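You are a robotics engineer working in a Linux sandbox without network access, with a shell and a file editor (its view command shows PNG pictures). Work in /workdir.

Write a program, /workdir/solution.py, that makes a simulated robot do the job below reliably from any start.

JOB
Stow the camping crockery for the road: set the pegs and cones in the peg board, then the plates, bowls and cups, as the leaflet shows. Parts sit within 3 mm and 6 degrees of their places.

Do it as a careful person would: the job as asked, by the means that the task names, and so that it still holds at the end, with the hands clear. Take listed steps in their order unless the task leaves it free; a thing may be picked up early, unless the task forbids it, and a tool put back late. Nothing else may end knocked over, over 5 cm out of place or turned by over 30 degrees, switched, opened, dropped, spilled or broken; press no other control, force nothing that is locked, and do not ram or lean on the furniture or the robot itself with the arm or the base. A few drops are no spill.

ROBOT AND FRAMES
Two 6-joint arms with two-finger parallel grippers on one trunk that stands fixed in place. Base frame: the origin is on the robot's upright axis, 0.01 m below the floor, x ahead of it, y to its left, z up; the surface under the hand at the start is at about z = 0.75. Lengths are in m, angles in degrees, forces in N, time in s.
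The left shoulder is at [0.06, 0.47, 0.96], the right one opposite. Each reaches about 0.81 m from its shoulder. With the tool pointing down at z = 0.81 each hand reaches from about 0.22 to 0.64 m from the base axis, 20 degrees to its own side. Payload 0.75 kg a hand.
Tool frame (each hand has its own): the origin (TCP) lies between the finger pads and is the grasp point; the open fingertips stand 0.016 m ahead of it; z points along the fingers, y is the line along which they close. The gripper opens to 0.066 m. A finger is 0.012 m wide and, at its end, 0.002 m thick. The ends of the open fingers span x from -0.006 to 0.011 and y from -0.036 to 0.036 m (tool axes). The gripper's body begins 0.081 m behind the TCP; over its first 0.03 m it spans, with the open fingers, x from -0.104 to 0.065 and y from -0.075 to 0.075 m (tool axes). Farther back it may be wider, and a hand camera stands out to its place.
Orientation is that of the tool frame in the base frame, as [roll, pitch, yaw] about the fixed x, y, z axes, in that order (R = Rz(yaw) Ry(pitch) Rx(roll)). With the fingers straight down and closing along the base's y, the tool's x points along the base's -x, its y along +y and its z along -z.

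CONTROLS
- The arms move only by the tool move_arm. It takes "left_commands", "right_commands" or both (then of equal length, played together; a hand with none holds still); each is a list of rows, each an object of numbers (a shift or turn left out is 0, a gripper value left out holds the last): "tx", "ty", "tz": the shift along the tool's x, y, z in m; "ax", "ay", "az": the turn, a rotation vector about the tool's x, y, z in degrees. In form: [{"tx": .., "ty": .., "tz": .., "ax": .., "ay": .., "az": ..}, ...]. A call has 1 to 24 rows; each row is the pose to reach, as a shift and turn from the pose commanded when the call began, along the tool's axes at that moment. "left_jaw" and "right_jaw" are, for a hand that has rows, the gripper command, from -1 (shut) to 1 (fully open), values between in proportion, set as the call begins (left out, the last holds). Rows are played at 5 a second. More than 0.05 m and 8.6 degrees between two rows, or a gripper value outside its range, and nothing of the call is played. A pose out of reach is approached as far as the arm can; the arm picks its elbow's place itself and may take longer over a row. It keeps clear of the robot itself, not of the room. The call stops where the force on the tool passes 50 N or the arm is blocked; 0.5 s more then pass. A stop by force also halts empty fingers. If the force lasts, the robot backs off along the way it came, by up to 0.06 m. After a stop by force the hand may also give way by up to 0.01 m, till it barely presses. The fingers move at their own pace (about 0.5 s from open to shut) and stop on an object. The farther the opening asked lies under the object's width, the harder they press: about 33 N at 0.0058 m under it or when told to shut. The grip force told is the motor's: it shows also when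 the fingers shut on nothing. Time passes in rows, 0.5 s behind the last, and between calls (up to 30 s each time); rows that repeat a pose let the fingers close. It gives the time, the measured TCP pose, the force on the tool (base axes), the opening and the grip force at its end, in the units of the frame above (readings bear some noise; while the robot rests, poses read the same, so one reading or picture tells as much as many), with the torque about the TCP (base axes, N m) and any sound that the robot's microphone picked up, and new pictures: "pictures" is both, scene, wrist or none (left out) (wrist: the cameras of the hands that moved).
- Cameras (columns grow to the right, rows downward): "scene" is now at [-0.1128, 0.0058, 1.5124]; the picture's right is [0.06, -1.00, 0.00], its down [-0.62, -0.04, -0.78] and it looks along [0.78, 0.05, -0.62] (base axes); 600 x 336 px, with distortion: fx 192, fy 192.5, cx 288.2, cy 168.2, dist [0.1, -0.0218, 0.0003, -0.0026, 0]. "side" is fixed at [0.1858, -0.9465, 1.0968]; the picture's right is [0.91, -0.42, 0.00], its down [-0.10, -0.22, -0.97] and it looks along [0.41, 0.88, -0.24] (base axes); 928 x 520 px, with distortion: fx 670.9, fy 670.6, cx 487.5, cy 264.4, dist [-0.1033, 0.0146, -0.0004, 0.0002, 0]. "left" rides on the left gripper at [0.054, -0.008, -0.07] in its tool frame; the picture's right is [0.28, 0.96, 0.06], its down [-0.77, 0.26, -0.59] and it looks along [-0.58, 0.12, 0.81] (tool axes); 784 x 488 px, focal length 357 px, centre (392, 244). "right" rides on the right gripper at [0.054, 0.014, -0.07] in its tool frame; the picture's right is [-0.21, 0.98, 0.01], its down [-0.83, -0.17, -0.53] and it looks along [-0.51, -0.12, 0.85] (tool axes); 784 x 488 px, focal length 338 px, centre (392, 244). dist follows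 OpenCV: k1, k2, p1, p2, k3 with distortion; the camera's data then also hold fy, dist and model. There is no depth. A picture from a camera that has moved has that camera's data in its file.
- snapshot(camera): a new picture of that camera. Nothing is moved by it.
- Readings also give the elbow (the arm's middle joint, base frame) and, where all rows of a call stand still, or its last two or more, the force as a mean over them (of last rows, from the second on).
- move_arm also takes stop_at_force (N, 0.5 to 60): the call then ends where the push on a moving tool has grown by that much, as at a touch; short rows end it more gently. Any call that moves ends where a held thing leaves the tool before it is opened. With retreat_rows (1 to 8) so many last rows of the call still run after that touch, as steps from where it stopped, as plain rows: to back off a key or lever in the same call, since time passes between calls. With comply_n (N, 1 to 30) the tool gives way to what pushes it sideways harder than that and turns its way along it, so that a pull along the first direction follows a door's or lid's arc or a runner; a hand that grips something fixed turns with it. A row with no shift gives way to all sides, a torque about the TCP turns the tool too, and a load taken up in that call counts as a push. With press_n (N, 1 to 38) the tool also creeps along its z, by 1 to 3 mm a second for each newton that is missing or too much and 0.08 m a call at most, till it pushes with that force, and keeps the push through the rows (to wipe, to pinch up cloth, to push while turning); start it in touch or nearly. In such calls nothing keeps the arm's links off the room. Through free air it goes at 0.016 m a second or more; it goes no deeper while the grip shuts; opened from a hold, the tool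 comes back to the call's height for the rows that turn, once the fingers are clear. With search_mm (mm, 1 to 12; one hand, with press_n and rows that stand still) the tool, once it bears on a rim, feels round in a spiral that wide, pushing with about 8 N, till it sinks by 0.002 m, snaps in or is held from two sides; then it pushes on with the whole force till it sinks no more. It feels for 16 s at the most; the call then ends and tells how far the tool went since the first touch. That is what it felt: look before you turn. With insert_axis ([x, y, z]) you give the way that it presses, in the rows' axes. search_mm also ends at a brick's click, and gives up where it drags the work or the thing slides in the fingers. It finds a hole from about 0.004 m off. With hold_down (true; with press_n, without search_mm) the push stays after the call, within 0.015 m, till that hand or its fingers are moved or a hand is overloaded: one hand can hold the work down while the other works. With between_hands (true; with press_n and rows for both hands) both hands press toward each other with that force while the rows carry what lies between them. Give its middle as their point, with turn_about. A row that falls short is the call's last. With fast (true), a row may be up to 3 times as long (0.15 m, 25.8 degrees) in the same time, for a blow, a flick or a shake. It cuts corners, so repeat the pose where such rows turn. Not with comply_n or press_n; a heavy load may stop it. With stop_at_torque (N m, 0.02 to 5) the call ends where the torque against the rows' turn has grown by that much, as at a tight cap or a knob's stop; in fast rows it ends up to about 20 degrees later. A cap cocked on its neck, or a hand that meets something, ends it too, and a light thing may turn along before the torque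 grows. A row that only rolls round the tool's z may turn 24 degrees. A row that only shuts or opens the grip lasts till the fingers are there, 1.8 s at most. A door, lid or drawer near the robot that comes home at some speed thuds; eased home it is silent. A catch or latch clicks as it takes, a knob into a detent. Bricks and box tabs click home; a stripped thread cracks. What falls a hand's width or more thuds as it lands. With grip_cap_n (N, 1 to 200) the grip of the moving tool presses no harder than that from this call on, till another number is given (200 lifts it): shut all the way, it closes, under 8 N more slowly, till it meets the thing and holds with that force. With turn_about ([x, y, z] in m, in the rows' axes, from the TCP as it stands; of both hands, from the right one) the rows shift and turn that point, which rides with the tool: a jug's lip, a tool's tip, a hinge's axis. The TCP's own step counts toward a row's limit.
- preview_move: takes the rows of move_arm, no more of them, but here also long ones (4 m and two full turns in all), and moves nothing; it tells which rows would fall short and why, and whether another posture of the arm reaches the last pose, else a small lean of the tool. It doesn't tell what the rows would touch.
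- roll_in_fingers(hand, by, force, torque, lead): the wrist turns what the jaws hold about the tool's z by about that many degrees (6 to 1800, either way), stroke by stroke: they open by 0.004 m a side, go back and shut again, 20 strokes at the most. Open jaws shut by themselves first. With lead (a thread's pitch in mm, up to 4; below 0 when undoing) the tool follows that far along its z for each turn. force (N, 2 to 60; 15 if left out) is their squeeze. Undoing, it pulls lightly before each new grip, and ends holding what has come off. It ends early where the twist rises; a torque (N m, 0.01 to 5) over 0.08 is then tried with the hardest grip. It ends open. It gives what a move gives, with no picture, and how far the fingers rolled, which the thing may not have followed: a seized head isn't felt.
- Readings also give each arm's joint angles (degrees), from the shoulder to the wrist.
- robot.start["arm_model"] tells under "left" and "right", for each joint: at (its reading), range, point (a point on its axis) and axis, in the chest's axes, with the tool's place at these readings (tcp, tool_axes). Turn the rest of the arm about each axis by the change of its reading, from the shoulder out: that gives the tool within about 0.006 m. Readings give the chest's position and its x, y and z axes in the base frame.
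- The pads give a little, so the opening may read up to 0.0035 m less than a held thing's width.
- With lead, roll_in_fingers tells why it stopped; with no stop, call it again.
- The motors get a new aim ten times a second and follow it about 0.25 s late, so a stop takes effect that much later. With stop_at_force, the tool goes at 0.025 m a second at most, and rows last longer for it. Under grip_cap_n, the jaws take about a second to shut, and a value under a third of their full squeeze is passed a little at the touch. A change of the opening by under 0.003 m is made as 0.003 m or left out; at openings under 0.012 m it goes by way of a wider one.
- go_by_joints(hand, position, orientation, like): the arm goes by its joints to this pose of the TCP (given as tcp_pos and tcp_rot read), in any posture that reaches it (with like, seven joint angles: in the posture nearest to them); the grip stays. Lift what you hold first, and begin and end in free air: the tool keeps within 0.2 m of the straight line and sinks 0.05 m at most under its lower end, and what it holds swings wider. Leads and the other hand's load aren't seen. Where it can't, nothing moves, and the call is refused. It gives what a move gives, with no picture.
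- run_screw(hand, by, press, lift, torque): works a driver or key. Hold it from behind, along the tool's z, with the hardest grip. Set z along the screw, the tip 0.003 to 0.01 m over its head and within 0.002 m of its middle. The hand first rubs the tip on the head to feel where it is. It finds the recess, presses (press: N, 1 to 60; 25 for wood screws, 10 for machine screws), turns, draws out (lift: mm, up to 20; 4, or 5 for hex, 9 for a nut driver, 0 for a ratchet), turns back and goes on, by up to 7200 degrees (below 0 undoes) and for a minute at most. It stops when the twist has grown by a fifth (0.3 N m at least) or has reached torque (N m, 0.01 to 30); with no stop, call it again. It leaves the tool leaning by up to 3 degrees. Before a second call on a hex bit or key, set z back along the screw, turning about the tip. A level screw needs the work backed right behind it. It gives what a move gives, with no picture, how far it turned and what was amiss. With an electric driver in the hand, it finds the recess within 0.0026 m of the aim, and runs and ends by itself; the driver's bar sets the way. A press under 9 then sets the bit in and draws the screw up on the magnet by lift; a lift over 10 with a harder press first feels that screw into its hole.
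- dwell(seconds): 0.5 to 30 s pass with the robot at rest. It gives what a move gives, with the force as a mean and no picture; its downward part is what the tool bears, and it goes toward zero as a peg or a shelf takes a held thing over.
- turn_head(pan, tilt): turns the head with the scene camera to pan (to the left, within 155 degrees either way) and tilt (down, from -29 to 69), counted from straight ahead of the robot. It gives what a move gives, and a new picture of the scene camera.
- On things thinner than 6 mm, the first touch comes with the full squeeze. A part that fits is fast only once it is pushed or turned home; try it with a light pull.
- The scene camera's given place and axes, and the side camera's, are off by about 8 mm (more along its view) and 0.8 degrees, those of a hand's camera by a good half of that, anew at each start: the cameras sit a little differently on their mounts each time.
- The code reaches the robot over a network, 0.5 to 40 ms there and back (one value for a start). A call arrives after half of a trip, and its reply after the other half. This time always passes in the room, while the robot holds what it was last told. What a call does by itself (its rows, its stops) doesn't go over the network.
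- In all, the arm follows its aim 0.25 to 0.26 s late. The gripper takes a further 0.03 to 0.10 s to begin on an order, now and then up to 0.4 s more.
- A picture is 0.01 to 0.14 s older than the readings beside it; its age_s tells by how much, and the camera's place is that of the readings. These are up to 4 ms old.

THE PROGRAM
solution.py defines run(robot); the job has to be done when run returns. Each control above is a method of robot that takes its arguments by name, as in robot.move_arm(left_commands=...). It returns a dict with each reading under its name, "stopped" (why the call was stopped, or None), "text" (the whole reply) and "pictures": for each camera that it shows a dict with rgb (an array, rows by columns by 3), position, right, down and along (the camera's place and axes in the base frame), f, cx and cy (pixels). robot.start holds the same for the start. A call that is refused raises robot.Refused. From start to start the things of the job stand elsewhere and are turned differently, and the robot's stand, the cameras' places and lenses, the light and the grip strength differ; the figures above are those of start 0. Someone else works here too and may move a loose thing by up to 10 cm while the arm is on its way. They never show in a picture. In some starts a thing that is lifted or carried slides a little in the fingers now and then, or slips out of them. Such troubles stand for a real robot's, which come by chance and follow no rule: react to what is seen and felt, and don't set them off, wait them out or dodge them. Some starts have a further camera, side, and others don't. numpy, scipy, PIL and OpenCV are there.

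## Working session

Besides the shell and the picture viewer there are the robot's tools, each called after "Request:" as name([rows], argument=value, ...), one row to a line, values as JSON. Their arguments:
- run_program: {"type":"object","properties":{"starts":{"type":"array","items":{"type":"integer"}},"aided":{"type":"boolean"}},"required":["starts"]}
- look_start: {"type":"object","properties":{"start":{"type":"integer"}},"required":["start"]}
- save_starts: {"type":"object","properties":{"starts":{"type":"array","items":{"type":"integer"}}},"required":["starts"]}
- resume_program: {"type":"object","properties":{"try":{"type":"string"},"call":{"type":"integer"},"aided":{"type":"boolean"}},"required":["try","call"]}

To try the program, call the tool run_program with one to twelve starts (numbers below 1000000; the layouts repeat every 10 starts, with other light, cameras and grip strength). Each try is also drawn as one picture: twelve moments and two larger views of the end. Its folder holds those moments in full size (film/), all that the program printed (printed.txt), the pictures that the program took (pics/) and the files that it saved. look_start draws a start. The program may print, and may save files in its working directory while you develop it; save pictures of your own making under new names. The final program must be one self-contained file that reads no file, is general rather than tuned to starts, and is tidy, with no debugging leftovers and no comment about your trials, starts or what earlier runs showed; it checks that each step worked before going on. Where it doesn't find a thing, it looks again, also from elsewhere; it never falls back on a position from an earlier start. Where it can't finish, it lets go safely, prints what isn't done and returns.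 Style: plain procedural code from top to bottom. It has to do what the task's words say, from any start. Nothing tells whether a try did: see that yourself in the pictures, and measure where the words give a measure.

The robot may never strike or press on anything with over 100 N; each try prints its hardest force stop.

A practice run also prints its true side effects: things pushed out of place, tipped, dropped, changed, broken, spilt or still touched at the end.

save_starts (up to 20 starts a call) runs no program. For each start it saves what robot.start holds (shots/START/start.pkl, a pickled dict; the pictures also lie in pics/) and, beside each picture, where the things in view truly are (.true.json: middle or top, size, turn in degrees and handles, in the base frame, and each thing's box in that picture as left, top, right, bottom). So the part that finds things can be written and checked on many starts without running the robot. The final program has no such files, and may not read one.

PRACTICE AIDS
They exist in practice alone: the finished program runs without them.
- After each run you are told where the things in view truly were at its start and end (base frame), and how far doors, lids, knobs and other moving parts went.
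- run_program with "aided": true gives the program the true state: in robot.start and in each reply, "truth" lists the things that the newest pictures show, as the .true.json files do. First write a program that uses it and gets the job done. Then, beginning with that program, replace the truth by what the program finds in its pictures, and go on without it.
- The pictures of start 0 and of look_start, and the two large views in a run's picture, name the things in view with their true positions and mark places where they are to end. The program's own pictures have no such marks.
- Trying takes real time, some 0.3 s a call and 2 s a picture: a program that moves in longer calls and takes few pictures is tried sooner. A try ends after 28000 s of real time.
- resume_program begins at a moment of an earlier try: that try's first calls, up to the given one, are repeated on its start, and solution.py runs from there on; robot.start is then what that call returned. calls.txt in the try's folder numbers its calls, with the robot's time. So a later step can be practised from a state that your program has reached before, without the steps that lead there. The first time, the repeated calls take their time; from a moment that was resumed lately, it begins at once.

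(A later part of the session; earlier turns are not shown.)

```bash
cd /workdir && ls && wc -l src/*.py && cat src/a_head.py src/b_arm.py
```

```text
__pycache__
an1.py
an10.py
an11.py
an12.py
an13.py
an2.py
an3.py
an4.py
an5.py
an6.py
an7.py
an8.py
an9.py
build.sh
cal.pkl
dry.py
logs.py
mont.py
mounts.pkl
offline.py
pics
resume.sh
runs
shots
solution.py
src
start0
v
   99 src/a_head.py
  189 src/b_arm.py
  261 src/c_see.py
  166 src/d_things.py
   52 src/devlog.py
  147 src/e_plan.py
   39 src/exp1.py
   55 src/exp2.py
   57 src/exp3.py
   54 src/exp4.py
  107 src/f_survey.py
  210 src/g_handle.py
   37 src/t1.py
   54 src/t2.py
   33 src/t3.py
   16 src/t4.py
 1576 total
"""Stow the camping crockery: pegs, cones, plates, bowls and cups, as the leaflet shows."""
from itertools import product
from operator import itemgetter
from types import SimpleNamespace as Record

import cv2
import numpy as np
from scipy.optimize import least_squares
from scipy.spatial import cKDTree
from scipy.spatial.transform import Rotation

MM = 0.001
DEG = np.pi / 180
UP = np.array([0.0, 0.0, 1.0])
norm, inv, first_of = np.linalg.norm, np.linalg.inv, itemgetter(0)

# The kit at its nominal size; its true scale is measured on the board.
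TABLE_Z = 0.75
PITCH = 0.055
BOARD_HALF = np.array([0.12, 0.175])
BOARD_THICKNESS = 0.018
HOLE_RADIUS = 0.0043
PIN = 0.0137
PINNED = ('peg', 'cone')
DISHES = ('plate', 'bowl')
HOLES = [(col, row) for row in range(4) for col in range(6)]

# The hand, in the tool frame; a finger's y is counted from its pad.
OPENING = 0.066
HAND_LENGTH = 0.2
REACH = 0.594
FINGER_END = MM * np.array([[8.44, 0.05, 16.26], [-1.53, 0.05, 16.26], [8.44, 1.52, 16.26], [-1.53, 1.52, 16.26],
                            [15.69, 3.33, -20], [-7.89, 3.33, -20], [15.69, 17.61, -20], [-7.89, 17.61, -20]])
FINGER_ROOT = np.r_[FINGER_END[4:], MM * np.array([[33, 7, -55], [33, 30, -55], [-16, 7, -66], [-16, 30, -66]])]


class Trouble(Exception):
    """A step could not be done."""


# ---------------------------------------------------------------- geometry

def unit(v):
    return v / np.maximum(norm(v, axis=-1, keepdims=True), 1e-12)


def rotation(vector):
    return cv2.Rodrigues(np.asarray(vector, float))[0]


def rotation_vector(matrix):
    return Rotation.from_matrix(matrix[:3, :3]).as_rotvec()


def frame(position=(0, 0, 0), axes=np.eye(3)):
    pose = np.eye(4)
    pose[:3, :3], pose[:3, 3] = axes, position
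    return pose


def small_move(six):
    return frame(six[:3], rotation(six[3:]))


def as_six(pose):
    return np.r_[pose[:3, 3], rotation_vector(pose)]


def turn_about(point, vector):
    axes = rotation(vector)
    return frame(point - axes @ point, axes)


def shifted(pose, by):
    return frame(by) @ pose


def transform(pose, points):
    return points @ pose[:3, :3].T + pose[:3, 3]


def heading(angle):
    return np.array([np.cos(angle), np.sin(angle), 0.0])


def tool_pose(position, azimuth, tilt, roll=0.0):
    """Fingers down, then leaning toward the azimuth by tilt and rolled about themselves."""
    return frame(position, rotation(UP * azimuth) @ rotation([0, np.pi - tilt, 0]) @ rotation(UP * roll))


def between(a, b, part):
    turn = rotation(part * rotation_vector(inv(a) @ b))
    return frame(a[:3, 3] + part * (b[:3, 3] - a[:3, 3]), a[:3, :3] @ turn)


def turn_onto(a, b):
    """The shortest rotation vector that takes direction a to direction b."""
    cross = np.cross(a, b)
    return unit(cross) * np.arctan2(norm(cross), a @ b)


# ---------------------------------------------------------------- arms

JOINTS = [0, 1, 3, 4, 5, 6]
SAG = DEG * np.array([0, -0.95, -0.2, 0, -0.15, 0])
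FRICTION = DEG * np.array([0.1, 0.9, 0.3, 0.2, 0.2, 0.2])
LAG_NOISE = DEG * np.array([0.07, 0.2, 0.3, 0.25, 0.2, 0.25])
LAG_DOUBT = DEG * np.array([0.05, 0.25, 0.25, 0.15, 0.2, 0.1, 0.04, 0.2, 0.12, 0.06, 0.08, 0.06])
SOFTNESS = DEG / np.array([1.5, 6, 6, 0.8, 0.8, 0.8])
COMMAND_DOUBT = np.array([0.005, 0.005, 0.008, 0.01, 0.01, 0.01])


def make_arm(start, name):
    model = start['arm_model'][name]
    chest = np.array(start['chest position'])
    arm = Record(name=name, side=1 if name == 'left' else -1,
                 axes=unit(np.array(model['axis'])[JOINTS]), points=np.array(model['point'])[JOINTS] + chest,
                 rest=DEG * np.array(model['at'])[JOINTS], limits=DEG * np.array(model['range'])[JOINTS],
                 tool=frame(model['tcp'] + chest, Rotation.from_matrix(np.array(model['tool_axes']).T).as_matrix()),
                 offsets=np.zeros(6), base_shift=np.zeros(3), lag=np.r_[SAG, FRICTION], way=np.zeros(6),
                 doubt=np.diag(np.r_[COMMAND_DOUBT, LAG_DOUBT] ** 2), held=None, sightings=[], finger_edges=None)
    arm.shoulder = arm.points[1]
    read_arm(arm, start)
    arm.command = shifted(arm.reading, 0.006 * UP)
    arm.mount = arm.given_mount = inv(arm.reading) @ camera_frame(start['pictures'][name])
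    return arm


def forward(arm, joints):
    """The tool's pose, its Jacobian and the joints' places."""
    pose, axes, points = np.eye(4), [], []
    for axis, point, angle in zip(arm.axes, arm.points, joints - arm.rest):
        axes.append(pose[:3, :3] @ axis)
        points.append(transform(pose, point))
        pose = pose @ turn_about(point, axis * angle)
    pose, axes, points = pose @ arm.tool, np.array(axes), np.array(points)
    return pose, np.r_[np.cross(axes, pose[:3, 3] - points).T, axes.T], points


def pose_error(goal, pose):
    return np.r_[goal[:3, 3] - pose[:3, 3], rotation_vector(goal[:3, :3] @ pose[:3, :3].T)]


def true_pose(arm, joints):
    return shifted(forward(arm, joints + arm.offsets)[0], arm.base_shift)


def joints_for(arm, goal, near):
    """The joint readings at which the tool truly stands at the goal; a straight wrist may miss its azimuth."""
    goal, joints = shifted(goal, -arm.base_shift), near
    weights, stay = np.array([1, 1, 1, 0.1, 0.1, 0.003]), np.diag([0, 0, 0, 3e-5, 0, 0])
    for _ in range(40):
        pose, jacobian, _ = forward(arm, joints + arm.offsets)
        weighted = jacobian.T * weights
        step = np.linalg.solve(weighted @ jacobian + stay + 1e-5 * np.eye(6), weighted @ pose_error(goal, pose) + stay @ (near - joints))
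        joints = joints + step * min(1, 0.3 / max(np.abs(step).max(), 1e-9))
        if np.abs(step).max() < 1e-4:
            break
    return joints


def wrist_offset(arm, pose):
    return pose[:3, 3] - HAND_LENGTH * pose[:3, 2] - arm.shoulder - arm.base_shift


def within_reach(arm, pose, reach=REACH):
    """The pose, drawn level toward the shoulder as far as needed."""
    wrist = wrist_offset(arm, pose)
    excess = norm(wrist[:2]) - np.sqrt(max(reach ** 2 - wrist[2] ** 2, 0.04))
    return shifted(pose, -max(excess, 0) * unit(wrist * [1, 1, 0]))


def bearing(arm, point):
    return np.arctan2(*(point - arm.shoulder - arm.base_shift)[1::-1])


def read_arm(arm, reply):
    axes = Rotation.from_euler('xyz', reply[arm.name + '_tcp_rot'], degrees=True).as_matrix()
    arm.reading = frame(reply[arm.name + '_tcp_pos'], axes)
    joints = DEG * np.array(reply[arm.name + '_joint angles'])[JOINTS]
    pose, jacobian, _ = forward(arm, joints)
    weighted = jacobian.T * np.array([30, 30, 30, 1, 1, 1])
    arm.joints = joints + np.linalg.solve(weighted @ jacobian + np.eye(6), weighted @ pose_error(arm.reading, pose))
    arm.pose = true_pose(arm, arm.joints)
    arm.gap, arm.squeeze = reply[arm.name + '_finger_gap'], reply[arm.name + '_gripper_force']
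    arm.force = np.array(reply[arm.name + '_wrist_force'])
    if arm.held:
        arm.held.pose = arm.pose @ arm.grip


def lag_terms(arm, joints, way):
    """The matrix that turns sag and friction into how far each joint's command has to lead it."""
    pose, _, points = forward(arm, joints)
    out = heading(bearing(arm, points[4]))
    weight = np.ones(6)
    weight[1] = np.array([0.8, 1.02, 0.43]) @ (np.array([points[2], points[4], pose[:3, 3]]) - arm.shoulder) @ out
    return np.c_[np.diag(weight), np.diag(weight * way)]


def learn_lag(arm, commanded, moved):
    """Kalman update of the commanded pose, which no reading tells, and of sag and friction."""
    jacobian = forward(arm, commanded)[1]
    terms = lag_terms(arm, arm.joints, arm.way)
    model = np.c_[-np.linalg.solve(jacobian.T @ jacobian + 1e-5 * np.eye(6), jacobian.T), terms][moved]
    surprise = (commanded - arm.joints - terms @ arm.lag)[moved]
    arm.doubt = arm.doubt + np.diag(np.r_[0.02 * COMMAND_DOUBT, 0.2 * LAG_DOUBT[:6], 0.05 * LAG_DOUBT[6:]] ** 2)
    spread = model @ arm.doubt @ model.T + np.diag(LAG_NOISE[moved] ** 2)
    if surprise @ np.linalg.solve(spread, surprise) > 60:
        arm.doubt[:6, :6] += np.diag(COMMAND_DOUBT ** 2)
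        return
    gain = arm.doubt @ model.T @ inv(spread)
    change = gain @ surprise
    arm.doubt = arm.doubt - gain @ model @ arm.doubt
    arm.command = frame(arm.command[:3, 3] + change[:3], rotation(change[3:6]) @ arm.command[:3, :3])
    arm.lag = arm.lag + change[6:]


def send(w, arm, commands, **options):
    """One call of move_arm through the given commanded poses; tells why it stopped, if it did."""
    rows = [as_six(inv(arm.command) @ command) / [1, 1, 1, DEG, DEG, DEG] for command in commands]
    rows = [dict(zip(('tx', 'ty', 'tz', 'ax', 'ay', 'az'), map(float, row))) for row in rows]
    reply = w.robot.move_arm(**{arm.name + '_commands': rows}, **options)
    for each in w.arms:
        read_arm(each, reply)
    arm.command = commands[-1]
    if reply['stopped']:
        print('STOP', LOG.n, reply['stopped'])  #DEV
        arm.command = arm.reading
        arm.doubt[:6, :6] += np.diag((2 * COMMAND_DOUBT) ** 2)
    if 'sound' in reply['text']: print('SOUND', LOG.n, [l for l in reply['text'].split('\n') if 'sound' in l])  #DEV
    return reply['stopped']


def eased(a, b, pace):
    """Poses from a to b, at most pace apart, that begin and end gently."""
    length = max(norm(b[:3, 3] - a[:3, 3]), min(pace, 0.035) * norm(rotation_vector(inv(a) @ b)) / (6 * DEG), 1e-6)
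    count = 1
    while True:
        steps = np.minimum(pace, 0.002 * 2.7 ** np.minimum(np.arange(count) + 0.5, np.arange(count)[::-1]))
        if steps.sum() >= length:
            return [between(a, b, part) for part in np.cumsum(steps) / steps.sum()]
        count += 1


def follow(w, arm, path, push=None, free=True):
    """Play a path of joint readings, each joint's command leading by its friction and by the wanted push."""
    commands, before = [], arm.joints
    for index, joints in enumerate(path):
        step = joints - (path[index - 1] if index else before)
        way = np.clip(arm.way + step / (0.02 * DEG), -1, 1)
        slack = [joints - step] if abs(way[1] - arm.way[1]) > 0.5 and np.abs(step).max() < DEG else []
        arm.way = way
        for goal in slack + [joints]:
            commanded = goal + lag_terms(arm, goal, way) @ arm.lag
            if push is not None:
                commanded += SOFTNESS * (forward(arm, goal)[1][:3].T @ push) * min(1, (index + 1) / min(3, len(path)))
            last, command = commands[-1] if commands else arm.command, forward(arm, commanded)[0]
            change = as_six(inv(last) @ command)
            parts = int(max(norm(change[:3]) / 0.048, norm(change[3:]) / (8 * DEG))) + 1
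            commands += [between(last, command, (k + 1) / parts) for k in range(parts)]
    for first in range(0, len(commands), 24):
        stopped = send(w, arm, commands[first:first + 24])
        if stopped:
            return stopped
    moved = (np.abs(arm.way) > 0.99) & (np.abs(np.array(path) - before).max(0) > 0.1 * DEG)
    if free and moved.any():
        learn_lag(arm, commanded, moved)
    return None


def line_path(arm, joints, goal, pace=0.03):
    path = [joints]
    for step in eased(true_pose(arm, joints), goal, pace):
        path.append(joints_for(arm, within_reach(arm, step, REACH + 0.006), path[-1]))
    return path[1:]


def move(w, arm, *goals, pace=0.03, **options):
    """Take the tool in straight lines through the goals."""
    path = [arm.joints]
    for goal in goals:
        path += line_path(arm, path[-1], goal, pace)
    return follow(w, arm, path[1:], **options)


def set_jaw(w, arm, opening, rows=3, **options):
    jaw = float(np.clip(2 * opening / OPENING - 1, -1, 1))
    return send(w, arm, [arm.command] * rows, **{arm.name + '_jaw': jaw}, **options)
```

```bash
cd /workdir && cat src/c_see.py
```

```text
# ---------------------------------------------------------------- pictures

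def camera_frame(picture):
    axes = Rotation.from_matrix(np.c_[picture['right'], picture['down'], picture['along']]).as_matrix()
    return frame(picture['position'], axes)


def project(view, points, pose=None):
    pose = view.pose if pose is None else pose
    local = (points - pose[:3, 3]) @ pose[:3, :3]
    return local[..., :2] / np.maximum(local[..., 2:], 1e-3) * view.f + view.centre


def on_level(view, pixels, height):
    rays = np.c_[(pixels - view.centre) / view.f, np.ones(len(pixels))] @ view.pose[:3, :3].T
    return view.pose[:3, 3] + rays * (height - view.pose[2, 3]) / np.minimum(rays[:, 2:], -1e-3)


def sample(image, pixels, outside=0):
    """The image's values at pixel positions given in an array of any shape."""
    flat = np.clip(pixels.reshape(-1, 2), -9, 9999).astype(np.float32)
    padded = np.r_[flat, np.zeros((1024 - len(flat) % 1024, 2), np.float32)].reshape(-1, 1024, 2)
    values = cv2.remap(image, padded, None, cv2.INTER_LINEAR, borderValue=(outside,) * 4)
    return values.reshape((-1,) + image.shape[2:])[:len(flat)].reshape(pixels.shape[:-1] + image.shape[2:])


def finger_points(points, gap, side):
    return (points + [0, gap / 2, 0]) * [1, side, 1]


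def fill_hull(mask, pixels, value):
    cv2.fillConvexPoly(mask, cv2.convexHull(np.clip(pixels, -20000, 20000).round().astype(np.int32)), value)


def hand_view(w, arm, picture):
    view = Record(arm=arm, rgb=picture['rgb'].astype(np.float32), f=picture['f'], joints=arm.joints,
                  centre=np.array([picture['cx'], picture['cy']]) - 0.5, pose=arm.pose @ arm.mount, maps={})
    clear = np.ones(view.rgb.shape[:2], np.float32)
    for each in w.arms:
        for points in [finger_points(part, each.gap, side) for side in (-1, 1) for part in (FINGER_END, FINGER_ROOT)]:
            points = transform(each.pose, points)
            if each is arm or transform(inv(view.pose), points)[:, 2].min() > 0.01:
                fill_hull(clear, project(view, points), 0)
    view.clear = cv2.erode(clear, np.ones((7, 7)), borderValue=0)
    return view


def snapshot(w, arm):
    return hand_view(w, arm, w.robot.snapshot(camera=arm.name)['pictures'][arm.name])


def find_edges(image, pixels, normals, reach):
    """How far along each normal the strongest nearby edge lies, and its strength."""
    steps = np.arange(-reach - 1.5, reach + 1.6, 0.5)
    line = pixels[:, None] + steps[:, None] * normals[:, None]
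    along = normals[:, None, ::-1] * [1, -1]
    profile = sum(sample(image, line + k * along) for k in (-1.2, 0, 1.2)) / 3
    slope = norm((profile[:, 3:] - profile[:, :-3]).reshape(len(pixels), len(steps) - 3, -1), axis=2) / 1.5
    places = (steps[3:] + steps[:-3])[1:-1] / 2
    before, here, after = slope[:, :-2], slope[:, 1:-1], slope[:, 2:]
    peaks = here * ((here >= before) & (here > after))
    best = np.arange(len(pixels)), np.argmax(np.sqrt(peaks) * (1 - 0.6 * (places / reach) ** 2), axis=1)
    bend = np.minimum(before[best] - 2 * here[best] + after[best], -1e-6)
    return places[best[1]] + np.clip(0.25 * (before[best] - after[best]) / bend, -0.25, 0.25), peaks[best]


def pixel_motion(view, points, shifts):
    """How the points' pixels move (points, 2, ways) when they are shifted in several ways (points, ways, 3)."""
    local = ((points - view.pose[:3, 3]) @ view.pose[:3, :3])[:, None]
    change = shifts @ view.pose[:3, :3]
    depth = np.maximum(local[..., 2:], 1e-3)
    return (view.f * (change[..., :2] - local[..., :2] * change[..., 2:] / depth) / depth).transpose(0, 2, 1)


def rigid_shifts(points, pivot, axes=np.eye(3)):
    """The points' shifts for a unit move along, and a unit turn about, each of the axes (rows)."""
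    return np.concatenate([np.broadcast_to(axes, (len(points), 3, 3)), np.cross(axes, (points - pivot)[:, None])], 1)


# ---------------------------------------------------------------- the board and calibration

def hole_places(board, scale, holes=HOLES):
    holes = np.array(holes, float)
    return transform(board, PITCH * scale * np.c_[holes[:, 1] - 1.5, 2.5 - holes[:, 0], np.zeros(len(holes))])


def hole_place(w, hole):
    return hole_places(w.board, w.scale, [hole])[0]


def dark_spots(view, height):
    """The centres of hole-sized dark spots in wood at the given height."""
    red = cv2.GaussianBlur(view.rgb[:, :, 0], (0, 0), 0.7)
    around = cv2.morphologyEx(red, cv2.MORPH_CLOSE, np.ones((45, 45)))
    contours, _ = cv2.findContours((red < 0.62 * around).astype(np.uint8), cv2.RETR_LIST, cv2.CHAIN_APPROX_NONE)
    spots = []
    for contour in contours:
        x, y, width, tall = cv2.boundingRect(contour)
        box = np.s_[max(y - 3, 0):y + tall + 3, max(x - 3, 0):x + width + 3]
        if not 7 <= len(contour) <= 220 or view.clear[box].mean() < 0.9 or min(x, y) < 3:
            continue
        patch = view.rgb[box]
        ring = np.r_[patch[0], patch[-1], patch[:, 0], patch[:, -1]]
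        wood = np.median(ring, axis=0)
        if wood[0] < 1.1 * wood[2] or wood[1] < 0.45 * wood[0] or ring[:, 0].min() < 0.7 * wood[0]:
            continue
        if cv2.contourArea(contour) < 0.85 * cv2.contourArea(cv2.convexHull(contour)) - 2:
            continue
        darkness = np.clip((0.8 - red[box] / wood[0]) / 0.3, 0, 1)
        moments = cv2.moments(darkness)
        if moments['m00'] < 5:
            continue
        pixel = np.array([moments['m10'], moments['m01']]) / moments['m00'] + [x - 3, y - 3]
        corners = on_level(view, pixel + np.array([[0, 0], [1, 0], [0, 1]]), height)
        area = moments['m00'] * norm(np.cross(corners[1] - corners[0], corners[2] - corners[0]))
        if 0.5 < area / (np.pi * HOLE_RADIUS ** 2) < 2.2:
            spots.append(pixel)
    return np.array(spots).reshape(-1, 2)


def number_holes(view, spots, height):
    """Number the spots of an empty board by where their lattice ends: (hole indices, pixels) or None."""
    places, members = on_level(view, spots, height)[:, :2], np.zeros(len(spots), bool)
    for seed in places:
        steps = [places[np.argmin(norm(places - seed - step, axis=1))] - seed for step in ([0, -PITCH], [PITCH, 0])]
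        if max(norm(steps[0] - [0, -PITCH]), norm(steps[1] - [PITCH, 0])) > 0.6 * PITCH or abs(np.linalg.det(steps)) < 1e-3:
            continue
        cells = (places - seed) @ inv(steps)
        for span in (1.5, 2.5, 3.5, 5.5, 5.5):
            good = (norm(cells - cells.round(), axis=1) < 0.17) & (np.abs(cells).max(1) < span)
            mapping = np.linalg.lstsq(np.c_[places, np.ones(len(places))][good], cells[good].round(), rcond=None)[0]
            cells = places @ mapping[:2] + mapping[2]
        if good.sum() > members.sum():
            members, lattice = good, cells[good].round()
    if members.sum() < 8 or (np.ptp(lattice, axis=0) < 2).any():
        return None
    to_picture, scores = cv2.findHomography(lattice, spots[members], cv2.RANSAC, 2)[0], {}
    if to_picture is None:
        return None
    for hole in HOLES:
        window = np.median(lattice, axis=0).round() - hole + HOLES
        shown = sample(view.clear, cv2.perspectiveTransform(window[None], to_picture)[0]) > 0.9
        found = norm(window[:, None] - lattice, axis=2).min(1) < 0.5
        scores[tuple(window[0])] = found.sum() - 0.7 * (shown & ~found).sum()
    second, first = sorted(scores, key=scores.get)[-2:]
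    cells = (lattice - first).astype(int)
    inside = ((cells >= 0) & (cells <= HOLES[-1])).all(1)
    return (cells[inside] @ [1, 6], spots[members][inside]) if scores[first] > scores[second] + 1.5 else None


def fit_camera(view, points, pixels, doubt):
    """The camera pose that shows the points at the pixels, what they tell of it, and the misfits."""
    fitted, total = Record(**vars(view)), np.zeros(6)
    prior = np.diag(np.repeat([doubt, doubt / 0.25], 3) ** -2.0)
    for round_ in range(7):
        misfit = pixels - project(fitted, points)
        slopes = -pixel_motion(fitted, points, rigid_shifts(points, fitted.pose[:3, 3], fitted.pose[:3, :3].T))
        weights = 1 / (0.25 ** 2 + (norm(misfit, axis=1) ** 2 / 4 if round_ > 1 else np.zeros(len(points))))
        told = np.einsum('n,nai,naj->ij', weights, slopes, slopes)
        total += np.linalg.solve(told + prior, np.einsum('n,nai,na->i', weights, slopes, misfit) - prior @ total)
        fitted.pose = view.pose @ small_move(total)
    return fitted.pose, told, norm(pixels - project(fitted, points), axis=1)


def near_grid(w, view, spots, slack):
    """Pair spots with holes that are expected within slack of them: (hole indices, pixels) or None."""
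    if len(spots) < 2:
        return None
    holes = hole_places(w.board, w.scale)
    gaps = (holes[None] - on_level(view, spots, w.board[2, 3])[:, None])[..., :2]
    shifts = gaps[norm(gaps, axis=2) < slack]
    if len(shifts) < 2:
        return None
    width = max(0.003, slack / 3)
    shift = shifts[np.argmax(np.exp(-(norm(shifts[:, None] - shifts, axis=2) / width) ** 2).sum(1))]
    distances = norm(gaps - shift, axis=2) / width
    for limit in (6, 3, 1.5):
        good, nearest = distances.min(1) < 1, distances.argmin(1)
        if good.sum() < 2:
            return None
        pose = fit_camera(view, holes[nearest[good]], spots[good], slack / 3)[0]
        distances = norm(project(view, holes, pose)[None] - spots[:, None], axis=2) / limit
    good = distances.min(1) < 1
    return (distances.argmin(1)[good], spots[good]) if good.sum() >= 2 else None


def anchor(w, view):
    """Set the view's pose by the calibration, and correct it by the board's holes where it shows them."""
    view.pose = true_pose(view.arm, view.joints) @ view.arm.mount
    match = near_grid(w, view, dark_spots(view, w.board[2, 3]), 0.009)
    before = view.pose  #DEV
    if match:
        view.pose = fit_camera(view, hole_places(w.board, w.scale)[match[0]], match[1], 0.0008)[0]
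    view.fix = (len(match[0]) if match else 0, as_six(inv(before) @ view.pose) / [MM, MM, MM, DEG, DEG, DEG])  #DEV
    return view


def find_finger_edges(arm, views):
    """Points on the open fingers' outline, where they are seen, and the outline's normals."""
    brightest = np.max([view.rgb.mean(2) for view in views], axis=0)
    points, normals = [], []
    for side in (-1, 1):
        corners = finger_points(FINGER_END, OPENING, side)
        for a, b, first, last in ((0, 1, 0.3, 0.7), (1, 5, 0.12, 0.55), (2, 6, 0.1, 0.5)):
            along = unit(np.diff(project(views[0], corners[[a, b]], arm.mount), axis=0)[0])
            points += [corners[a] + part * (corners[b] - corners[a]) for part in np.linspace(first, last, 6)]
            normals += [[along[1], -along[0]]] * 6
    points, normals = np.array(points), np.array(normals)
    pixels = project(views[0], points, arm.mount)
    offsets, strengths = find_edges(brightest, pixels, normals, 14)
    good = strengths > 0.5 * np.median(strengths)
    return points[good], (pixels + offsets[:, None] * normals)[good], normals[good]


CALIBRATION_DOUBT = np.r_[DEG * np.array([1.2, 0.3, 0.3, 3, 1.5, 3]), [0.003, 0.003, 0.005], [0.5 * DEG] * 3, [0.002] * 3]


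def calibrate(w):
    """Fit the board's place and scale, the joints' zero errors and the cameras' mounts to all sightings."""
    def adopt(x):
        w.board, w.scale = frame(x[:3], rotation(UP * x[3])), x[4]
        for arm, own in zip(w.arms, x[5:].reshape(2, -1) * CALIBRATION_DOUBT):
            arm.offsets, arm.mount, arm.base_shift = own[:6], arm.given_mount @ small_move(own[6:12]), own[12:]

    def misfit(x):
        adopt(x)
        parts = [x[5:], [(x[2] - TABLE_Z - BOARD_THICKNESS) / 0.01, (x[4] - 1) / 0.06]]
        for arm in w.arms:
            for seen in arm.sightings:
                camera = w.board @ frame(seen.on_board[:3, 3] * w.scale, seen.on_board[:3, :3])
                parts.append(seen.weight @ as_six(inv(camera) @ true_pose(arm, seen.view.joints) @ arm.mount))
            if arm.finger_edges:
                points, pixels, normals = arm.finger_edges
                parts.append(((project(arm.sightings[0].view, points, arm.mount) - pixels) * normals).sum(1))
        return np.concatenate(parts)

    fit = least_squares(misfit, w.calibration, loss='soft_l1', f_scale=3, x_scale='jac', max_nfev=15)
    w.calibration = fit.x
    w.fit = fit  #DEV
    adopt(fit.x)
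    for arm in w.arms:
        arm.pose = true_pose(arm, arm.joints)


def sight_board(w, arm, view):
    """Add a picture of the board to the calibration, if its holes can be told apart."""
    spots = dark_spots(view, w.board[2, 3])
    match = near_grid(w, view, spots, 0.024) if len(arm.sightings) > 3 else number_holes(view, spots, w.board[2, 3])
    if match is None or len(match[0]) < 5:
        print('no match', arm.name, len(spots))  #DEV
        return
    pose, told, misfit = fit_camera(view, hole_places(w.board, w.scale)[match[0]], match[1], 0.1)
    if np.median(misfit) < 0.6:
        on_board = inv(w.board) @ pose
        on_board[:3, 3] /= w.scale
        spread = inv(told + 100 * np.eye(6)) + np.diag(np.repeat([0.25 * MM, 0.05 * DEG], 3) ** 2)
        arm.sightings.append(Record(view=view, on_board=on_board, weight=np.linalg.cholesky(inv(spread)).T))
        calibrate(w)
    print('sight', arm.name, len(spots), len(match[0]), 'misfit %.2f' % np.median(misfit), 'off', as_six(inv(view.pose) @ pose) / [MM, MM, MM, DEG, DEG, DEG])  #DEV
```

```bash
cd /workdir && cat src/d_things.py src/e_plan.py
```

```text
# ---------------------------------------------------------------- finding the parts

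# Each part's outer profile (radius, height) as it is stowed, from the face that it rests on.
PROFILES = {'peg': [(6.1, 0), (6.1, 65.4), (2.6, 70.3)], 'cone': [(21.8, 0), (21.8, 12), (16.9, 36)],
            'plate': [(54.7, 0), (69.9, 25.6)], 'bowl': [(29.2, 0), (46.8, 47.2)], 'cup': [(30.7, 0), (24.7, 71.1)]}
HUES = {'teal': (175, 40), 'orange': (21, 18), 'red': (5, 19), 'yellow': (43, 17), 'blue': (220, 30)}
KIT = [('plate', 'teal', 2), ('bowl', 'orange', 2), ('cup', 'red', 1), ('cup', 'yellow', 1), ('cup', 'blue', 1),
       ('cone', 'grey', 3), ('peg', 'white', 8)]
STANDING = np.array([1, 1, 0.1, 0, 0, 0])


def profile(w, thing):
    return MM * w.scale * np.array(PROFILES[thing.kind])


def outline(view, shape, poses, count):
    """Points on the visible edges of a turned shape at each pose, their pixels and the edges' normals."""
    eye = np.einsum('nji,nj->ni', poses[:, :3, :3], view.pose[:3, 3] - poses[:, :3, 3])
    facing, distance = np.arctan2(eye[:, 1:2], eye[:, :1]), norm(eye[:, :2], axis=1, keepdims=True) + 1e-6
    spacing = (2 * shape[-1, 1] + np.pi * (shape[0, 0] + 2 * shape[-1, 0])) / count
    points, tangents, halves = [], [], []

    def on_shape(angle, radius, height):
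        return np.stack(np.broadcast_arrays(radius * np.cos(angle), radius * np.sin(angle), height), -1)

    for low, high in zip(shape, shape[1:]):
        rise = high - low
        halves.append(np.arccos(np.clip((low[0] + rise[0] * (eye[:, 2:] - low[1]) / rise[1]) / distance, -1, 1)))
        steps = int(norm(rise) / spacing) + 1
        radii, heights = (low + (np.arange(steps)[:, None] + 0.5) / steps * rise).T
        for angle in (facing - halves[-1], facing + halves[-1]):
            points.append(on_shape(angle, radii, heights))
            tangents.append(on_shape(angle, rise[0] + 0 * radii, rise[1]) * (np.sin(halves[-1]) > 0.2)[..., None])
    for end, open_to_eye, arc in ((0, eye[:, 2:] < 0, np.pi), (-1, eye[:, 2:] > shape[-1, 1], 2 * np.pi)):
        half, steps = np.where(open_to_eye, np.pi, halves[end]), int(arc * shape[end, 0] / spacing) + 2
        angle = facing + half * np.linspace(-1, 1, 2 * steps + 1)[1::2]
        points.append(on_shape(angle, *shape[end]))
        tangents.append(on_shape(angle + np.pi / 2, 1.0 * (half > 0.2), 0))
    points = np.concatenate(points, 1) @ poses[:, :3, :3].transpose(0, 2, 1) + poses[:, None, :3, 3]
    tangents = unit(np.concatenate(tangents, 1)) @ poses[:, :3, :3].transpose(0, 2, 1)
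    pixels = project(view, points)
    return points, pixels, unit(project(view, points + 0.1 * MM * tangents) - pixels)[..., ::-1] * [1, -1]


def surface(shape, pose, count=16):
    angles = np.linspace(0, 2 * np.pi, count, endpoint=False)
    return transform(pose, np.array([[r * np.cos(a), r * np.sin(a), z] for r, z in shape for a in angles]))


def middle(w, thing, pose=None):
    return transform(thing.pose if pose is None else pose, UP * profile(w, thing)[-1, 1] / 2)


def colour_map(view, colour):
    """Where the picture may show the given colour."""
    if colour not in view.maps:
        hue, saturation, value = cv2.split(cv2.cvtColor(cv2.GaussianBlur(view.rgb, (0, 0), 1.2) / 255, cv2.COLOR_RGB2HSV))
        light = np.percentile(value[view.clear > 0], 75)
        if colour == 'white':
            mask = (saturation < 0.43) & (value > 0.5 * light)
        elif colour == 'grey':
            mask = (saturation < 0.35) & (value < 0.62 * light)
        else:
            centre, width = HUES[colour]
            mask = (np.abs((hue - centre + 180) % 360 - 180) < width) & (saturation > (0.15 if centre > 90 else 0.5))
        view.maps[colour] = mask.astype(np.float32)
    return view.maps[colour]


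def edge_map(view):
    """Each pixel's edge direction as a doubled angle's cosine and sine, faded where the edge is faint."""
    if 'edges' not in view.maps:
        soft = cv2.GaussianBlur(view.rgb, (0, 0), 0.9)
        across, down = cv2.Sobel(soft, -1, 1, 0) / 8, cv2.Sobel(soft, -1, 0, 1) / 8
        parts = np.dstack([(across ** 2 - down ** 2).sum(2), (2 * across * down).sum(2), (across ** 2 + down ** 2).sum(2)])
        parts = cv2.GaussianBlur(parts, (0, 0), 0.8)
        view.maps['edges'] = parts[..., :2] / (parts[..., 2:] + 40)
    return view.maps['edges']


def open_to_view(w, view, thing, place):
    """Where neither the fingers nor a nearer part cover the picture."""
    mask, eye = view.clear.copy(), view.pose[:3, 3]
    for other in w.things:
        if other is not thing and other.pose is not None:
            points = surface(profile(w, other) + [1.5 * MM, 0], other.pose)
            offset = middle(w, other) - place
            nearer = offset[2] > 0 if norm(offset[:2]) < 0.012 else norm((place + offset - eye)[:2]) < norm((place - eye)[:2])
            if nearer and ((points - eye) @ view.pose[:3, 2]).min() > 0.01 and not (thing.holder and not other.holder):
                fill_hull(mask, project(view, points), 0)
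    return mask


def likeness(w, thing, views, poses):
    """From 0 to 1, how well the views show the part's outline and colour at each pose."""
    shape = profile(w, thing)
    core = surface(np.array([shape[0] * 0.6 + [0, 0.2 * shape[-1, 1]], shape[-1] * [0.6, 0.85]]), np.eye(4), 5)
    core = core @ poses[:, :3, :3].transpose(0, 2, 1) + poses[:, None, :3, 3]
    total, weight = np.zeros(len(poses)), np.full(len(poses), 0.15)
    for view in views:
        mask = open_to_view(w, view, thing, middle(w, thing, poses[0])) if len(poses) == 1 else view.clear
        pixels = project(view, core)
        shown = sample(mask, pixels)
        coloured = (sample(colour_map(view, thing.colour), pixels) * shown).sum(1) / (shown.sum(1) + 0.01)
        shown, likely = shown.mean(1), coloured > 0.45
        if likely.any():
            _, pixels, normals = outline(view, shape, poses[likely], 36)
            seen = sample(mask, pixels) * norm(normals, axis=2)
            doubled = np.stack([normals[..., 0] ** 2 - normals[..., 1] ** 2, 2 * normals.prod(2)], 2)
            along = np.maximum((sample(edge_map(view), pixels) * doubled).sum(2), 0) ** 2
            shown[likely] = seen.sum(1) / (norm(normals, axis=2).sum(1) + 0.01)
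            total[likely] += (shown ** 2 * coloured)[likely] * (along * seen).sum(1) / (seen.sum(1) + 0.01)
        weight += shown ** 2
    return total / weight


def fit_part(w, thing, views, pose, doubt, reaches=(8, 5, 3, 2, 2), axes=np.eye(3), pivot=None):
    """Move the pose till the outline lies on the views' edges; gives it and the share of the outline that does."""
    shape, total, start = profile(w, thing), np.zeros(6), pose
    pivot = pose[:3, 3] if pivot is None else pivot
    masks = [open_to_view(w, view, thing, middle(w, thing, pose)) for view in views]
    prior = np.diag(np.maximum(doubt, 1e-6) ** -2.0)
    for reach in reaches:
        slopes, offsets, firm = [], [], []
        for view, mask in zip(views, masks):
            points, pixels, normals = (each[0] for each in outline(view, shape, pose[None], 110))
            seen = sample(mask, pixels) * norm(normals, axis=1) > 0.9
            if seen.sum() > 8:
                offset, strength = find_edges(view.rgb, pixels[seen], normals[seen], reach)
                motion = pixel_motion(view, points[seen], rigid_shifts(points[seen], pivot + total[:3] @ axes, axes))
                slopes.append(np.einsum('na,nai->ni', normals[seen], motion))
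                offsets.append(offset)
                firm.append(strength ** 2 / (strength ** 2 + 25))
        if not slopes:
            return start, 0.0
        slopes, offsets, firm, step = np.concatenate(slopes), np.concatenate(offsets), np.concatenate(firm), np.zeros(6)
        for width in (reach, reach / 2, reach / 3):
            weighted = slopes.T * firm / (1 + ((offsets - slopes @ step) / width) ** 2) ** 2 / 2
            step = np.linalg.solve(weighted @ slopes + prior, weighted @ offsets - prior @ total)
        total += step
        pose = shifted(turn_about(pivot, total[3:] @ axes) @ start, total[:3] @ axes)
    return pose, np.mean((np.abs(offsets - slopes @ step) < 1.3) & (firm > 0.4))


def level_under(w, places):
    """The height of the table, or of the board or holder on it, under each place."""
    on_wood = np.any([(np.abs(transform(inv(pose), places)[..., :2]) < half).all(-1) for pose, half in
                      [(w.board, BOARD_HALF * w.scale)] + w.holders], axis=0)
    return w.board[2, 3] - BOARD_THICKNESS * w.scale * ~on_wood


def spread_poses(low, high, step, height):
    x, y = np.meshgrid(np.arange(low[0], high[0], step), np.arange(low[1], high[1], step))
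    poses = np.tile(np.eye(4), (x.size, 1, 1))
    poses[:, :3, 3] = np.c_[x.ravel(), y.ravel(), np.full(x.size, height)]
    return poses


def best_poses(poses, scores, count, apart):
    chosen, scores = [], scores.copy()
    while len(chosen) < count and scores.max() > 0.1:
        chosen.append((scores.max(), poses[scores.argmax()]))
        scores[norm(poses[:, :2, 3] - chosen[-1][1][:2, 3], axis=1) < apart] = 0
    return chosen


# ---------------------------------------------------------------- keeping clear

def box_points(low, high, counts):
    return np.stack(np.meshgrid(*map(np.linspace, low, high, counts)), -1).reshape(-1, 3)


def hand_points(arm, gap):
    """Points over the fingers, the gripper's body and its camera, in the tool frame."""
    finger = np.concatenate([np.linspace(part[:4], part[4:], 6) for part in (FINGER_END, FINGER_ROOT[[0, 1, 2, 3, 4, 6, 5, 7]])])
    finger = np.concatenate([finger, (finger[:, ::2] + finger[:, 1::2]) / 2], 1).reshape(-1, 3)
    camera = arm.given_mount[:3, 3] + box_points([-0.006, -0.011, -0.02], [0.018, 0.011, 0.003], (3, 3, 3))
    return np.r_[finger_points(finger, gap, 1), finger_points(finger, gap, -1), camera,
                 box_points([-0.025, -0.075, -0.1], [0.028, 0.075, -0.078], (4, 9, 2)),
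                 box_points([-0.035, -0.035, -0.23], [0.035, 0.035, -0.11], (3, 3, 5)),
                 box_points([-0.106, -0.023, -0.142], [-0.05, 0.023, -0.095], (4, 3, 3))]


def distance_to(shape, pose, points):
    """How far the points lie outside a turned shape."""
    local = transform(inv(pose), points)
    section = np.stack([norm(local[..., :2], axis=-1), local[..., 2]], -1)
    corners = np.r_[[[0, 0]], shape, [[0, shape[-1, 1]]]]
    sides = np.diff(corners, axis=0)
    offsets = section[..., None, :] - corners[:-1]
    depth = (offsets * unit(sides[:, ::-1] * [1, -1])).sum(-1).max(-1)
    along = np.clip((offsets * sides).sum(-1) / (sides ** 2).sum(-1), 0, 1)
    return np.where(depth < 0, depth, norm(offsets - along[..., None] * sides, axis=-1).min(-1))


def partner(w, arm):
    return w.arms[arm is w.arms[0]]


def swept_points(arm, poses, gap, load=np.zeros((0, 3))):
    points = np.r_[hand_points(arm, gap), load]
    return np.concatenate([transform(pose, points) for pose in poses])


def gap_between(points, others):
    return cKDTree(others).query(points, distance_upper_bound=0.06)[0].min()


def gap_to_parts(w, points, spared=()):
    low, least = points[points[:, 2] < w.board[2, 3] + 0.13], 0.03
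    for thing in w.things:
        if thing.pose is not None and not thing.holder and all(thing is not each for each in spared):
            shape = profile(w, thing)
            near = low[norm(low - middle(w, thing), axis=1) < norm(shape.max(0) * [1, 0.5]) + least]
            if len(near):
                least = min(least, distance_to(shape, thing.pose, near).min())
    return least


def posture(arm, pose):
    """The joints for a pose, and how awkward they are: 0 at ease, infinite out of reach."""
    wrist = wrist_offset(arm, pose)
    if not 0.19 < norm(wrist[:2]) <= norm(wrist) < REACH:
        return None, np.inf
    azimuth, rise, bend = np.arctan2(wrist[1], wrist[0]), np.arcsin(wrist[2] / norm(wrist)), np.arccos(norm(wrist) / 0.606)
    turn = (tool_pose(wrist, azimuth, np.pi / 2 + rise - bend)[:3, :3].T @ pose[:3, :3])
    twist = np.arctan(turn[1, 2] * turn[0, 2] / (turn[0, 2] ** 2 + 1e-3 * (abs(turn[1, 2]) < 0.03) + 1e-9))
    turn = rotation(-UP * twist) @ turn
    joints = np.array([azimuth, 78.7 * DEG - rise - bend, 11.3 * DEG + 2 * bend, twist,
                       np.arctan2(turn[0, 2], turn[2, 2]), np.arctan2(turn[1, 0], turn[1, 1])])
    joints = joints * [-arm.side, 1, 1, -arm.side, 1, -arm.side] - arm.offsets
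    if (np.abs(joints - arm.limits.mean(1)) > np.diff(arm.limits)[:, 0] / 2 - 4 * DEG).any() or abs(twist) > 75 * DEG:
        return None, np.inf
    strain = max(0, norm(wrist) - 0.555) / 0.03, max(0, 0.27 - norm(wrist)) / 0.08, twist / (45 * DEG), joints[5] / (250 * DEG)
    return joints, np.square(strain).sum()


def crowding(w, arm, poses, gap, spared=()):
    """0 where the hand keeps well clear of the parts and the table at these poses, 7 where it touches."""
    points = swept_points(arm, poses, gap)
    fingertips = np.tile(hand_points(arm, gap)[:, 2] > -0.02, len(poses))
    room = min(gap_to_parts(w, points, spared), (points[:, 2] + 0.011 * fingertips - level_under(w, points)).min())
    return (max(0, 0.013 - room) / 0.005) ** 2


def cheapest(options, further_cost):
    """The (cost, option) pair that costs least once the further cost is added."""
    best = np.inf, None
    for cost, option in sorted(options, key=first_of):
        if cost < best[0]:
            best = min(best, (cost + further_cost(option), option), key=first_of)
    return best


def load_points(w, arm):
    if not arm.held:
        return np.zeros((0, 3))
    shape = profile(w, arm.held)
    underside = [[HOLE_RADIUS, -PIN * w.scale]] if arm.held.kind in PINNED else np.outer([0.3, 0.65], shape[0])
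    return surface(np.r_[underside, np.linspace(shape[0], shape[-1], 4)], arm.grip, 24)


def travel(w, arm, goal):
    """Go to the goal by the joints, on the lowest way that keeps clear; the other hand makes room if it must."""
    other, seed = partner(w, arm), posture(arm, goal)[0]
    if seed is None:
        raise Trouble('a place is out of reach')
    final, load = joints_for(arm, goal, seed), load_points(w, arm)
    for level in w.board[2, 3] + np.arange(0.05, 0.27, 0.015):
        ends = [shifted(pose, UP * max(0, level - pose[2, 3])) for pose in (arm.pose, goal)]
        first, last = (joints_for(arm, within_reach(arm, end), near) for end, near in zip(ends, (arm.joints, final)))
        count = int(norm(pose_error(*ends) / np.repeat([0.03, 0.11], 3))) + 2
        points = swept_points(arm, [true_pose(arm, joints) for joints in np.linspace(first, last, 3 * count)], arm.gap, load)
        if gap_to_parts(w, points) > 0.014 and points[:, 2].min() > w.board[2, 3] + 0.016:
            break
    if gap_between(points, swept_points(other, [other.pose], other.gap)) < 0.03:
        back = other.pose[:3, 3] - 0.12 * heading(bearing(other, other.pose[:3, 3])) + 0.02 * UP
        if move(w, other, frame(back, other.pose[:3, :3])) or norm(wrist_offset(other, other.pose)) < 0.15:
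            raise Trouble('the other hand is in the way')
        return travel(w, arm, goal)
    across = [first + (last - first) * (1 - np.cos(angle)) / 2 for angle in np.linspace(0, np.pi, count + 1)[1:]]
    if follow(w, arm, line_path(arm, arm.joints, ends[0]) + across + line_path(arm, last, goal)):
        raise Trouble('the arm was stopped on its way')


def park(w, arm):
    travel(w, arm, tool_pose([0.32, 0.47 * arm.side, 1.03], 0, 0))


def look_at(w, arm, point, distance=0.27, tilt=22, turn=0, avoid=None):
    """Aim the hand's camera at a point, from where nothing stands between them and clear of the points to avoid."""
    def hindrance(pose):
        sight = np.linspace(point, (pose @ arm.mount)[:3, 3], 50)
        gaps = [distance_to(profile(w, thing), thing.pose, sight) for thing in w.things if thing.pose is not None and not thing.holder]
        near = gap_between(swept_points(arm, [pose], OPENING), avoid) < 0.045
        return sum(3 * (gap.min() < 0.012 < gap[0]) for gap in gaps) + 50 * near + crowding(w, arm, [pose], OPENING)

    other, options = partner(w, arm), []
    avoid = swept_points(other, [other.pose], OPENING) if avoid is None else avoid
    for swing, lean, far in product(range(-60, 61, 12), range(-20, 50, 8), distance + np.array([0, 0.04, 0.09, 0.16])):
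        pose = tool_pose(point, bearing(arm, point) + swing * DEG, lean * DEG)
        pose = shifted(pose, point - transform(pose @ arm.mount, far * unit(np.array([0, -0.2, 1]))))
        if pose[2, 3] > w.board[2, 3] + 0.1:
            options.append((((swing - turn) / 30) ** 2 + ((lean - tilt) / 20) ** 2 + (far - distance) / 0.06 + posture(arm, pose)[1], pose))
    cost, pose = cheapest(options, hindrance)
    if cost > 50:
        raise Trouble('a place cannot be seen')
    if arm.gap < 0.06 and not arm.held:
        set_jaw(w, arm, OPENING, 1)
    if norm(pose_error(pose, arm.pose) * [1, 1, 1, 0.2, 0.2, 0.2]) > 0.015:
        travel(w, arm, pose)
```

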